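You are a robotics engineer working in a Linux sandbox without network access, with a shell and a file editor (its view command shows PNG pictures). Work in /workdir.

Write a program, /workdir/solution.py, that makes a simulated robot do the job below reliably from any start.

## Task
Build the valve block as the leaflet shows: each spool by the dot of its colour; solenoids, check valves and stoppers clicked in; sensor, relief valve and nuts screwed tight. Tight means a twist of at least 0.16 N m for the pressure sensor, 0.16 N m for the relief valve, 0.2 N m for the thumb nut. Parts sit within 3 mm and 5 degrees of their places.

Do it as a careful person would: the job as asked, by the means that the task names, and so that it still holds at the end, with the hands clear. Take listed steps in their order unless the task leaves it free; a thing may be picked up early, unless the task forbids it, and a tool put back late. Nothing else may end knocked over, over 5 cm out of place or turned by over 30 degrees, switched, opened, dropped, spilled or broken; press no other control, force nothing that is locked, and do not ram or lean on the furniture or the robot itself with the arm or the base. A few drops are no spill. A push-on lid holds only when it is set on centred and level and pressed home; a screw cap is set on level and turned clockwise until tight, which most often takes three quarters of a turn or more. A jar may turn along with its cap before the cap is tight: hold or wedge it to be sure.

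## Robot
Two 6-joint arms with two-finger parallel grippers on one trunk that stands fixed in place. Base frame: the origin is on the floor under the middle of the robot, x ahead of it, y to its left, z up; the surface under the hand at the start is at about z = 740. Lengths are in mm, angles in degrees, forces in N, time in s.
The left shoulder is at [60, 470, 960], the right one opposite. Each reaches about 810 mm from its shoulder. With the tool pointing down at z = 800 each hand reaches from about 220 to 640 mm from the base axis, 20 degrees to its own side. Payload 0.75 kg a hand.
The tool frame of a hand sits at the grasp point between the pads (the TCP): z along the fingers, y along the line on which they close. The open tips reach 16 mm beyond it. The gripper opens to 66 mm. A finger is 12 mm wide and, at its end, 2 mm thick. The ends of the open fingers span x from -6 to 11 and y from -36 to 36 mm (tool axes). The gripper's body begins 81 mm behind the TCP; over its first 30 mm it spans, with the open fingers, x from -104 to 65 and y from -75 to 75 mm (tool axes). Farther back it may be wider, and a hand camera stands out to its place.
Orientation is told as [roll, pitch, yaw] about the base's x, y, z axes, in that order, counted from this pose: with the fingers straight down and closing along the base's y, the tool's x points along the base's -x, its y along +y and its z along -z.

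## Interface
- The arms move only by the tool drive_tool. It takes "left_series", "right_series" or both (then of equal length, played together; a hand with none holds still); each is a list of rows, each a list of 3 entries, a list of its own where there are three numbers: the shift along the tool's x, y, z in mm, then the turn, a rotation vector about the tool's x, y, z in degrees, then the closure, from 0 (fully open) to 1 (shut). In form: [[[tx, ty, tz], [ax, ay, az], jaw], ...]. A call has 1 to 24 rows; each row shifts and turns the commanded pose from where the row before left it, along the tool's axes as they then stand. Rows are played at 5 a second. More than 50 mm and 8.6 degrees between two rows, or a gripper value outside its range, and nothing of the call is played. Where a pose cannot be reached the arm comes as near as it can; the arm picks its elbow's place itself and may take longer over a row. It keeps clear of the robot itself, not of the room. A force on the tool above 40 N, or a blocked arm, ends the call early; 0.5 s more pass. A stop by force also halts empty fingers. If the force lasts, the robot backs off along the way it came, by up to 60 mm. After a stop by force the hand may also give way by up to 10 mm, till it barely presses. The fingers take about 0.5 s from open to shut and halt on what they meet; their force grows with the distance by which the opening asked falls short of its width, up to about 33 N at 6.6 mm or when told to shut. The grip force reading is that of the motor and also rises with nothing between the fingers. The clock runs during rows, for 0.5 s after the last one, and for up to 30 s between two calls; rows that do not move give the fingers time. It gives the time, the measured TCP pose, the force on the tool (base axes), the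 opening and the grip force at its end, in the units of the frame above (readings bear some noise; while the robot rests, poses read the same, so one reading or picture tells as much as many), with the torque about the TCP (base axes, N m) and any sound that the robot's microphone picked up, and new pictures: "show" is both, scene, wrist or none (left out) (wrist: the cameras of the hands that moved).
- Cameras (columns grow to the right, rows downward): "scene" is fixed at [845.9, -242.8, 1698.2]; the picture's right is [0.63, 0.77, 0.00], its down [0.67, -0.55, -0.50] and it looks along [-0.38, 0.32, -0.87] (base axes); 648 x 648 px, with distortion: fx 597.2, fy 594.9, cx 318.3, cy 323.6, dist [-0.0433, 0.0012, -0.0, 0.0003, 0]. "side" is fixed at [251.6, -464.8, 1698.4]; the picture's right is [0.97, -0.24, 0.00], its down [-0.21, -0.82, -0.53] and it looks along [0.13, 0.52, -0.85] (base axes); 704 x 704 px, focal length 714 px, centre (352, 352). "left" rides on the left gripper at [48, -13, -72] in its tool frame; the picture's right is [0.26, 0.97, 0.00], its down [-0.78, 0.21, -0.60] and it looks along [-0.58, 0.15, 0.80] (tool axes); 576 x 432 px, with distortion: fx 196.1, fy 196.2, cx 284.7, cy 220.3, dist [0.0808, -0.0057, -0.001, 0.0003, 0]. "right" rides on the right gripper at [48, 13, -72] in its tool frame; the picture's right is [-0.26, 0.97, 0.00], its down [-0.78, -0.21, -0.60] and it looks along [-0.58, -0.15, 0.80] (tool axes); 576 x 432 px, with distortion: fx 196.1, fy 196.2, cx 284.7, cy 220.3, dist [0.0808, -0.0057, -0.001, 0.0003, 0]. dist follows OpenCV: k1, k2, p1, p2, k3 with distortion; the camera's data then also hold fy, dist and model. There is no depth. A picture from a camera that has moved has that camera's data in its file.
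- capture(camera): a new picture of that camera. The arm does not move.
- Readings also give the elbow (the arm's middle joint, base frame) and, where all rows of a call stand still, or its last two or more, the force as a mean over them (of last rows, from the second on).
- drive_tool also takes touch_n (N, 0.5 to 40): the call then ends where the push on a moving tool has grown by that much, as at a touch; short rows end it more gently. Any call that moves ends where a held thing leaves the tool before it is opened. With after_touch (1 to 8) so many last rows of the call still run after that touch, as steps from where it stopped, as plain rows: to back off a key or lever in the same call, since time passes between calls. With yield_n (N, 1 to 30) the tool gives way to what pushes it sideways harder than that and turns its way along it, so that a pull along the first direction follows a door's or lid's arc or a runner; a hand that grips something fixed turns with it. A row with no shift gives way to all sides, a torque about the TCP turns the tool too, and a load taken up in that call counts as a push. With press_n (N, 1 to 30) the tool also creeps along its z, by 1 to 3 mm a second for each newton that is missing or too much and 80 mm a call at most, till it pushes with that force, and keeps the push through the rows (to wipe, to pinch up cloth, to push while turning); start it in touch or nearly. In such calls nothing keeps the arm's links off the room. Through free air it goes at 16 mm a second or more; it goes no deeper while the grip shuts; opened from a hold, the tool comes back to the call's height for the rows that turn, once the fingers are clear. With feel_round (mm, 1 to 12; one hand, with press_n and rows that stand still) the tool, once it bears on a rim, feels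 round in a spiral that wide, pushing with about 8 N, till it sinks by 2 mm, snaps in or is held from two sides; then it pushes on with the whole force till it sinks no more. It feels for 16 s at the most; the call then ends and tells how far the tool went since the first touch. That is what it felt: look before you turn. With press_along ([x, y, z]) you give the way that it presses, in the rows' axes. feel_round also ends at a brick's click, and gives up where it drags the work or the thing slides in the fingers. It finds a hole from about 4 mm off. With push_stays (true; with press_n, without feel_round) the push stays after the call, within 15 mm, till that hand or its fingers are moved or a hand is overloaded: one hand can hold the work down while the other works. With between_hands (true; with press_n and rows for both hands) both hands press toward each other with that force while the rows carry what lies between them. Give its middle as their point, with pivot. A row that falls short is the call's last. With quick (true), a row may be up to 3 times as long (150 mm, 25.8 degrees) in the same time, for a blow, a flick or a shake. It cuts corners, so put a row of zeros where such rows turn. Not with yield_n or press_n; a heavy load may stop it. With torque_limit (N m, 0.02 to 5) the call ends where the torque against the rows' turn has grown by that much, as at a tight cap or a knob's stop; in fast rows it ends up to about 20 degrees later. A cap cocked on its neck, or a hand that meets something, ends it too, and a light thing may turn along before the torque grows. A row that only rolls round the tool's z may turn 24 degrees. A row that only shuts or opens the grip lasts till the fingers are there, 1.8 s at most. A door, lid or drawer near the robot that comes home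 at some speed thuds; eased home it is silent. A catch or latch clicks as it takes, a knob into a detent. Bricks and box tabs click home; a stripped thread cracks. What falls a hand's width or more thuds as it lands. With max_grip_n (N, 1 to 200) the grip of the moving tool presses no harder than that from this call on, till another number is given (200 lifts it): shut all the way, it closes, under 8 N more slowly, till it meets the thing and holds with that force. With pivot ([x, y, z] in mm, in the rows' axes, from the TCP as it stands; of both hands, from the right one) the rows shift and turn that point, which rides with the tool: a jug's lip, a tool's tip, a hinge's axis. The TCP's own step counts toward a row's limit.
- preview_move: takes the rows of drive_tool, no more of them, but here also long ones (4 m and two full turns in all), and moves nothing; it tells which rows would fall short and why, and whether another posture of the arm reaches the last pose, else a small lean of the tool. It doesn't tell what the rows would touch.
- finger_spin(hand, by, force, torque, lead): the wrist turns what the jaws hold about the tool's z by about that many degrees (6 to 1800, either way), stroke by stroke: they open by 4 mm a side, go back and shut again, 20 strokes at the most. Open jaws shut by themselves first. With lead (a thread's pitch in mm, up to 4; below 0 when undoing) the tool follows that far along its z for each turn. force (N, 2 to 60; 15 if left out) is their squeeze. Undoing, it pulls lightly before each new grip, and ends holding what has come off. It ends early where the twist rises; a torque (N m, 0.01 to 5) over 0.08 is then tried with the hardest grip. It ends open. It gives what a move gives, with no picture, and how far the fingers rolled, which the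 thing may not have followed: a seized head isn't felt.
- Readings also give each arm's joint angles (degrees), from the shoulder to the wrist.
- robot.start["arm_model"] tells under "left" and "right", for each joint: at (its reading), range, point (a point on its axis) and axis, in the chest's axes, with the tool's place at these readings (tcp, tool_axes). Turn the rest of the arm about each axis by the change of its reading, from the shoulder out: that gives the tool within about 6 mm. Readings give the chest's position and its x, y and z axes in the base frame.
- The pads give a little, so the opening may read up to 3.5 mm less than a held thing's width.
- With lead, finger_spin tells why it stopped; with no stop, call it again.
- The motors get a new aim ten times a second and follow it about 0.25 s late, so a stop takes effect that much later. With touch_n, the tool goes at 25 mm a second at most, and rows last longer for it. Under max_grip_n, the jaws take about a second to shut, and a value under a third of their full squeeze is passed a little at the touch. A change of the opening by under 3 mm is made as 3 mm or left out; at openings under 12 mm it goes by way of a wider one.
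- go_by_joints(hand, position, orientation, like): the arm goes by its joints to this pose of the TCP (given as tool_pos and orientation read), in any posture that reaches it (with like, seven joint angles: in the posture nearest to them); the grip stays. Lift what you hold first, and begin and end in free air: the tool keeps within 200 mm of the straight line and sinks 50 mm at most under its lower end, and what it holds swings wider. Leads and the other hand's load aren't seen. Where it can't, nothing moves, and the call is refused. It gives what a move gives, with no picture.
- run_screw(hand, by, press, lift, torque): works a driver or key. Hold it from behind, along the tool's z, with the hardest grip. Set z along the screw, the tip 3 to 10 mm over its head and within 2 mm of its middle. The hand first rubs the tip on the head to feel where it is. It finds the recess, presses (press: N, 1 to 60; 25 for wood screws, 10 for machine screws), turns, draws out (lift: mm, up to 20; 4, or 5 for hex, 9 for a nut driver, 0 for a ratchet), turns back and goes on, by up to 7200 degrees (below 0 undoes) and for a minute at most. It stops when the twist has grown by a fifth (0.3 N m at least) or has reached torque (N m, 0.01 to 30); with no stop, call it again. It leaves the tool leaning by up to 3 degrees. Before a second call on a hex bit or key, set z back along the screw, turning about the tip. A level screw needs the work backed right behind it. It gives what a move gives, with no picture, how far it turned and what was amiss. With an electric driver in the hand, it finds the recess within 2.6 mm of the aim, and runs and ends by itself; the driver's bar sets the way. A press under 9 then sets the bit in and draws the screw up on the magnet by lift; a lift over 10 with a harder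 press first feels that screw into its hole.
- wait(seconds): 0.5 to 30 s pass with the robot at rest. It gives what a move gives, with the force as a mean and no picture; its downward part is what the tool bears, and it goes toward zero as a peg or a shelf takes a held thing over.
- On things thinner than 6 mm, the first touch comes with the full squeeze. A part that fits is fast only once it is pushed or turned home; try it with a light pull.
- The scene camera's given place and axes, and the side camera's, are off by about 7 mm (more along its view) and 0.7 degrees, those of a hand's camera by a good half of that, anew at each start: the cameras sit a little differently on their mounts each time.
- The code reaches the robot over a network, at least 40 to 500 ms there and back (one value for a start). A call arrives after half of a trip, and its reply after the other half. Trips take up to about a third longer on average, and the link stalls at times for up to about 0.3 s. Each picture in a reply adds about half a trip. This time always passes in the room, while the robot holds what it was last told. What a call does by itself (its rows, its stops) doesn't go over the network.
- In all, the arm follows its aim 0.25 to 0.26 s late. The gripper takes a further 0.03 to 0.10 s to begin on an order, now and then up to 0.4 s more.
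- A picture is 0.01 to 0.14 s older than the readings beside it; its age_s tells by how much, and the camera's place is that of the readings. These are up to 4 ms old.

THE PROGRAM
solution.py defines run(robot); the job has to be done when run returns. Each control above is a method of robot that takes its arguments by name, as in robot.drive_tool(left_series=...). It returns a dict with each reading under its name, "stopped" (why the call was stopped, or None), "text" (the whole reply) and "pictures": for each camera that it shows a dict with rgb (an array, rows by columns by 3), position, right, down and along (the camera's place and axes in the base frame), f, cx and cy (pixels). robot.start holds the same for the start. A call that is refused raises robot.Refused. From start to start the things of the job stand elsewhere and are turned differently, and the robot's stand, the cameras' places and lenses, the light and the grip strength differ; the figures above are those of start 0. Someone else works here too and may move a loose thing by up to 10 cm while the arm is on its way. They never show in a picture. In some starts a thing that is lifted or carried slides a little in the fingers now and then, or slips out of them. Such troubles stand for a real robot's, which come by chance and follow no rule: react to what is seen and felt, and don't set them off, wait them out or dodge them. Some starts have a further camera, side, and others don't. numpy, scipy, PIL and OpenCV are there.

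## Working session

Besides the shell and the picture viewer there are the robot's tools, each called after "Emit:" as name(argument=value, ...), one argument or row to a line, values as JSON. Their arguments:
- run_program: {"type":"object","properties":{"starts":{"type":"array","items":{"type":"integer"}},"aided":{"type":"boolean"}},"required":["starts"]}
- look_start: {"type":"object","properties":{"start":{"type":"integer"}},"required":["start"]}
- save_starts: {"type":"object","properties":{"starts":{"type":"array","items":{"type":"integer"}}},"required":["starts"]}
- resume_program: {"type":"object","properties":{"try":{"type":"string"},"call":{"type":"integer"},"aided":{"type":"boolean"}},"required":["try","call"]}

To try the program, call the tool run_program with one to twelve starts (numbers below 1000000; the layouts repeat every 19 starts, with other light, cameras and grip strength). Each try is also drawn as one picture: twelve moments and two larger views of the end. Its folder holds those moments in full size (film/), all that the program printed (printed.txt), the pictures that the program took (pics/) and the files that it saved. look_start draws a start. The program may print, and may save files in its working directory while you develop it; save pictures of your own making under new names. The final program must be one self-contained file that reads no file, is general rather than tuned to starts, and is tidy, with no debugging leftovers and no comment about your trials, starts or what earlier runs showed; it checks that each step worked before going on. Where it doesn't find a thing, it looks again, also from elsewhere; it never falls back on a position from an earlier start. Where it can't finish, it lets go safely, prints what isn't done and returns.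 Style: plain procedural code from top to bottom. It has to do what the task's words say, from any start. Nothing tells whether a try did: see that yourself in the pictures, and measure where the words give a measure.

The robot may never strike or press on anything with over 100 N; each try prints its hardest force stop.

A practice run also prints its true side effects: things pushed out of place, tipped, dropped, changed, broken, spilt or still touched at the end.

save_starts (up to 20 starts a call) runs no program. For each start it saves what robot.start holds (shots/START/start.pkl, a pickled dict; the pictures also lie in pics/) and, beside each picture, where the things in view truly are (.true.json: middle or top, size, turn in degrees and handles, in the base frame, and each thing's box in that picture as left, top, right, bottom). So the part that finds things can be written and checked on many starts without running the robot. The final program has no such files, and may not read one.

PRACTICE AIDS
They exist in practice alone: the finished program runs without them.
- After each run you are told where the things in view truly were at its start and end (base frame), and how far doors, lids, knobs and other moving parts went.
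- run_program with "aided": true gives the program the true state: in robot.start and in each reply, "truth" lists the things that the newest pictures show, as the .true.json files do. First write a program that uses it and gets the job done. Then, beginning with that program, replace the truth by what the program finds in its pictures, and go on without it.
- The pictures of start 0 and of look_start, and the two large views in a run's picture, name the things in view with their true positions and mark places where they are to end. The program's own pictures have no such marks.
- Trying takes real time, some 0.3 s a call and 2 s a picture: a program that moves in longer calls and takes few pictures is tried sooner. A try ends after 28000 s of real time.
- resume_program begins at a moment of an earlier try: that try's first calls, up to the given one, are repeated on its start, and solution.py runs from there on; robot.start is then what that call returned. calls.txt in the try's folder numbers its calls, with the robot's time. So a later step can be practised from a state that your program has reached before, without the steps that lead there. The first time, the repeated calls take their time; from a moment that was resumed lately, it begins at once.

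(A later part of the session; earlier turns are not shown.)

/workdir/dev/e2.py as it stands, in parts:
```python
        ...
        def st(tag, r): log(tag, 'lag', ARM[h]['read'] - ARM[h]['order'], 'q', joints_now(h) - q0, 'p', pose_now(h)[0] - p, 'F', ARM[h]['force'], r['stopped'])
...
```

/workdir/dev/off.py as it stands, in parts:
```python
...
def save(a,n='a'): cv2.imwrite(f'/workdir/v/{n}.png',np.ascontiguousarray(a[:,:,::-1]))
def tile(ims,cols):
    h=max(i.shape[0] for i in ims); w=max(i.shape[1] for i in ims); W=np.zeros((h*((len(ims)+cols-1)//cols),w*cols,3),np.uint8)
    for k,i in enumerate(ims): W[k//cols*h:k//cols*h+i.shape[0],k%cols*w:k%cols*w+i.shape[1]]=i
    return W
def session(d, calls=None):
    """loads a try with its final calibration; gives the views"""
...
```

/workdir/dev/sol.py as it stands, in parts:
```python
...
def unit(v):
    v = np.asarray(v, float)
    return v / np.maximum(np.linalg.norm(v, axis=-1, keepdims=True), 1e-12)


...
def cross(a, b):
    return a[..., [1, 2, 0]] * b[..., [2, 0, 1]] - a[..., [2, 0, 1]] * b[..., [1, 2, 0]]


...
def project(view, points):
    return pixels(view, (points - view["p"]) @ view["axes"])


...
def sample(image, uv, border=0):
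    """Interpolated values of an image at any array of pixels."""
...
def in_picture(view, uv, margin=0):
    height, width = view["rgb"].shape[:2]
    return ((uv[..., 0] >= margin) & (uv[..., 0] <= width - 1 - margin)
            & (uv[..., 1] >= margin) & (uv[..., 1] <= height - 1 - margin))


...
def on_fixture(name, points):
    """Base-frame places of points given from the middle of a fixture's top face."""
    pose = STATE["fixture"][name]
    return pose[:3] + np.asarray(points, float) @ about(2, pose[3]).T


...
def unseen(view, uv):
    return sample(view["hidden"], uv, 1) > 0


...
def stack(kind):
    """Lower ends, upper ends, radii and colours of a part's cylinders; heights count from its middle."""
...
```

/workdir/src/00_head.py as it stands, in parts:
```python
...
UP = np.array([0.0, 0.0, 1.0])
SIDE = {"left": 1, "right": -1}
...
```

View /workdir/v/a.png

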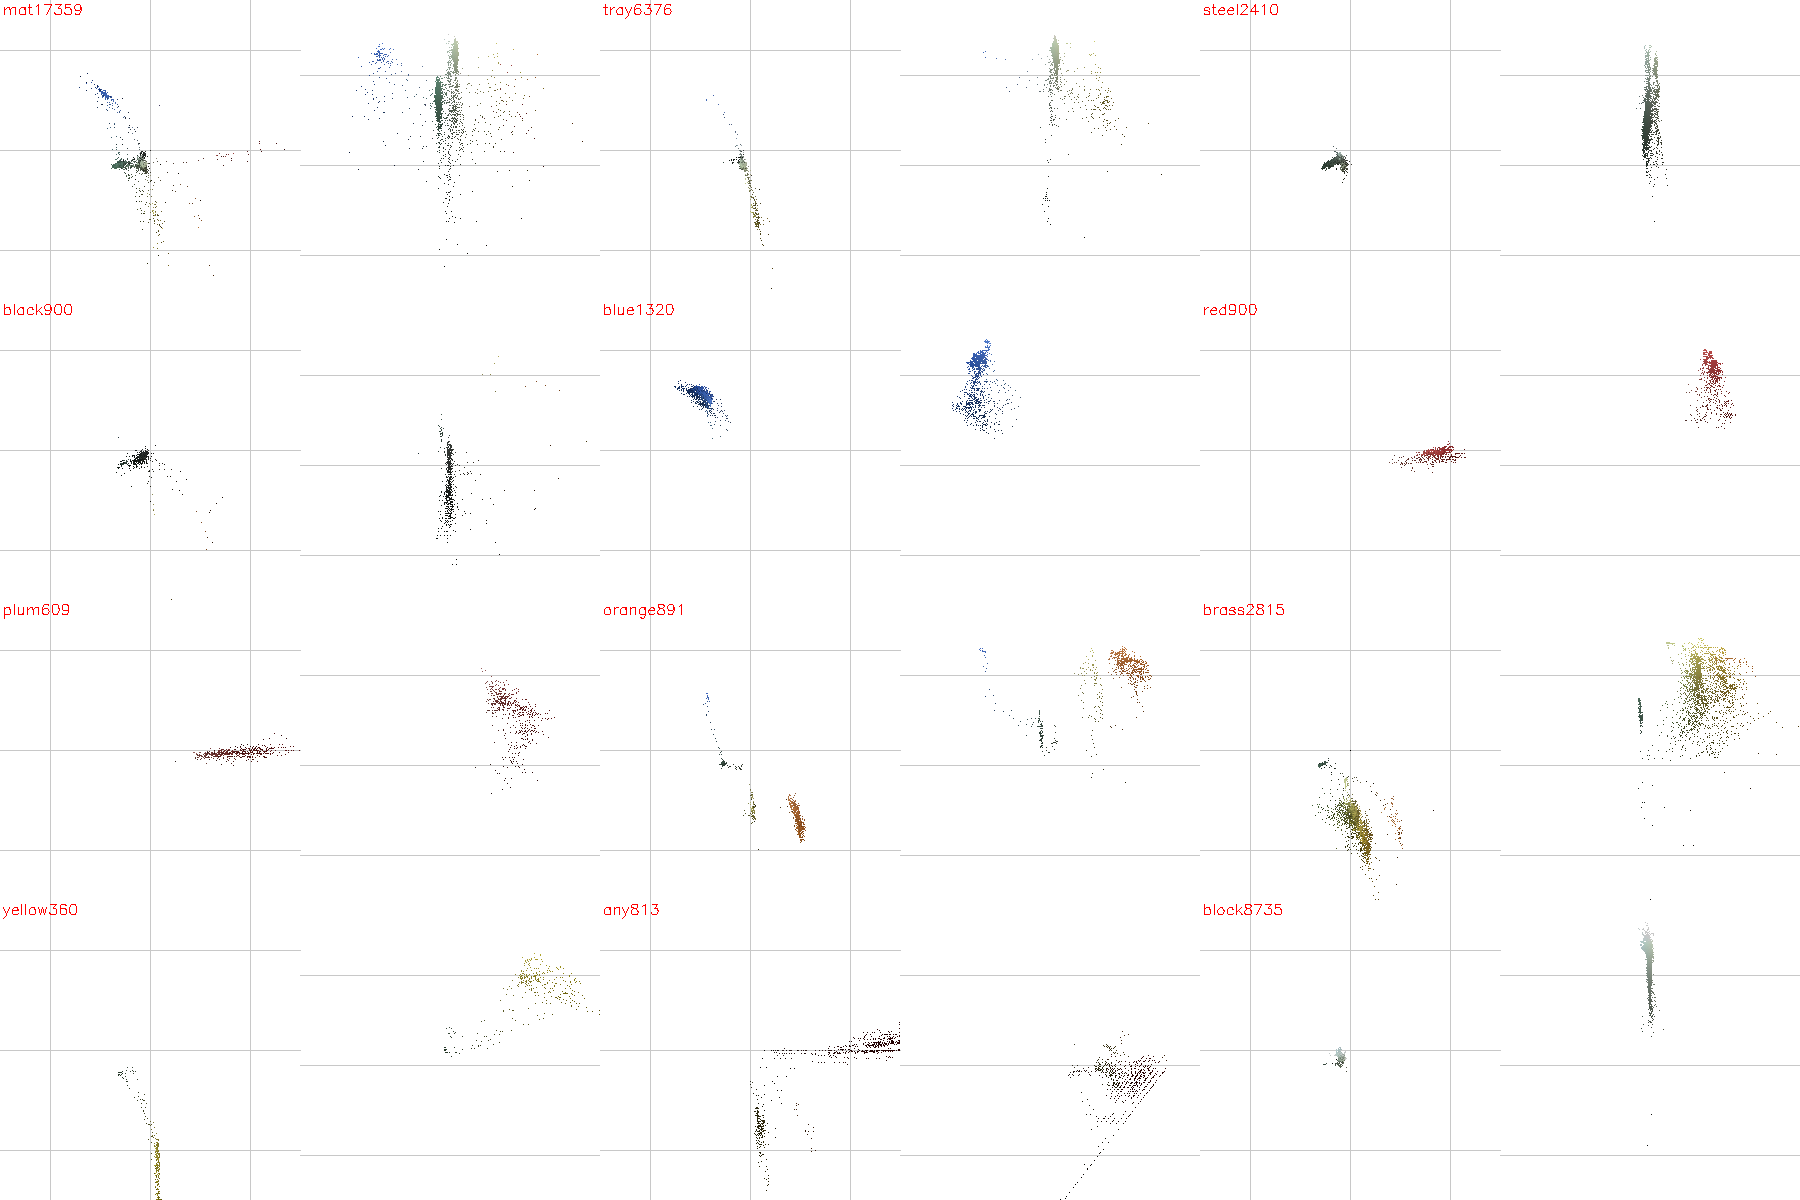

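```bash
cd /workdir && cat > t17.py <<'E'
from dev.off import *
ims=[];st=[]
for s in (0,2,8,10):
    V,L=session(f'runs/006_start{s}'); V=[v for v in V[4:] if v['camera'] in SIDE]
    c=on_fixture('block',[-125,0,-35]); g=np.stack(np.meshgrid(np.arange(30,-30,-.25),np.arange(120,-120,-.25),[0.],indexing='ij'),-1)[:,:,0]; G=on_fixture('block',g+[-125,0,-35])
    vs=sorted(V,key=lambda v:np.linalg.norm(v['p']-c)+1000*np.mean(unseen(v,project(v,G[::20,::20]))))[:2]
    for v in vs:
        im=sample(v['rgb'],project(v,G)).copy()
        for y in range(0,960,40): im[116:124,y]=255
        for x in range(0,240,20): im[x,476:484]=255
        ims.append(im)
    t=on_fixture('block',[22,96,30])
    vs=[v for v in V if in_picture(v,project(v,t+UP*35),5) and not unseen(v,project(v,t+UP*np.arange(-30,40,5)[:,None])).any() and abs(unit(t-v['p'])[2])<.8]
    for v in sorted(vs,key=lambda v:np.linalg.norm(v['p']-t))[:2]:
        r=unit(np.cross(t-v['p'],UP)); X=t+np.arange(-30,30,.25)[None,:,None]*r+np.arange(50,-40,-.25)[:,None,None]*UP
        im=sample(v['rgb'],project(v,X)).copy()
        for y in range(0,360,40): im[y,60:80]=(255,0,0)
        for x in range(0,240,20): im[300:310,x]=(255,0,0)
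        st.append(im)
A=tile(ims,2); B=tile(st,8); save(np.vstack([A,B[:,:1920]]))
E
python3 t17.py
```

```text
(no output)
```

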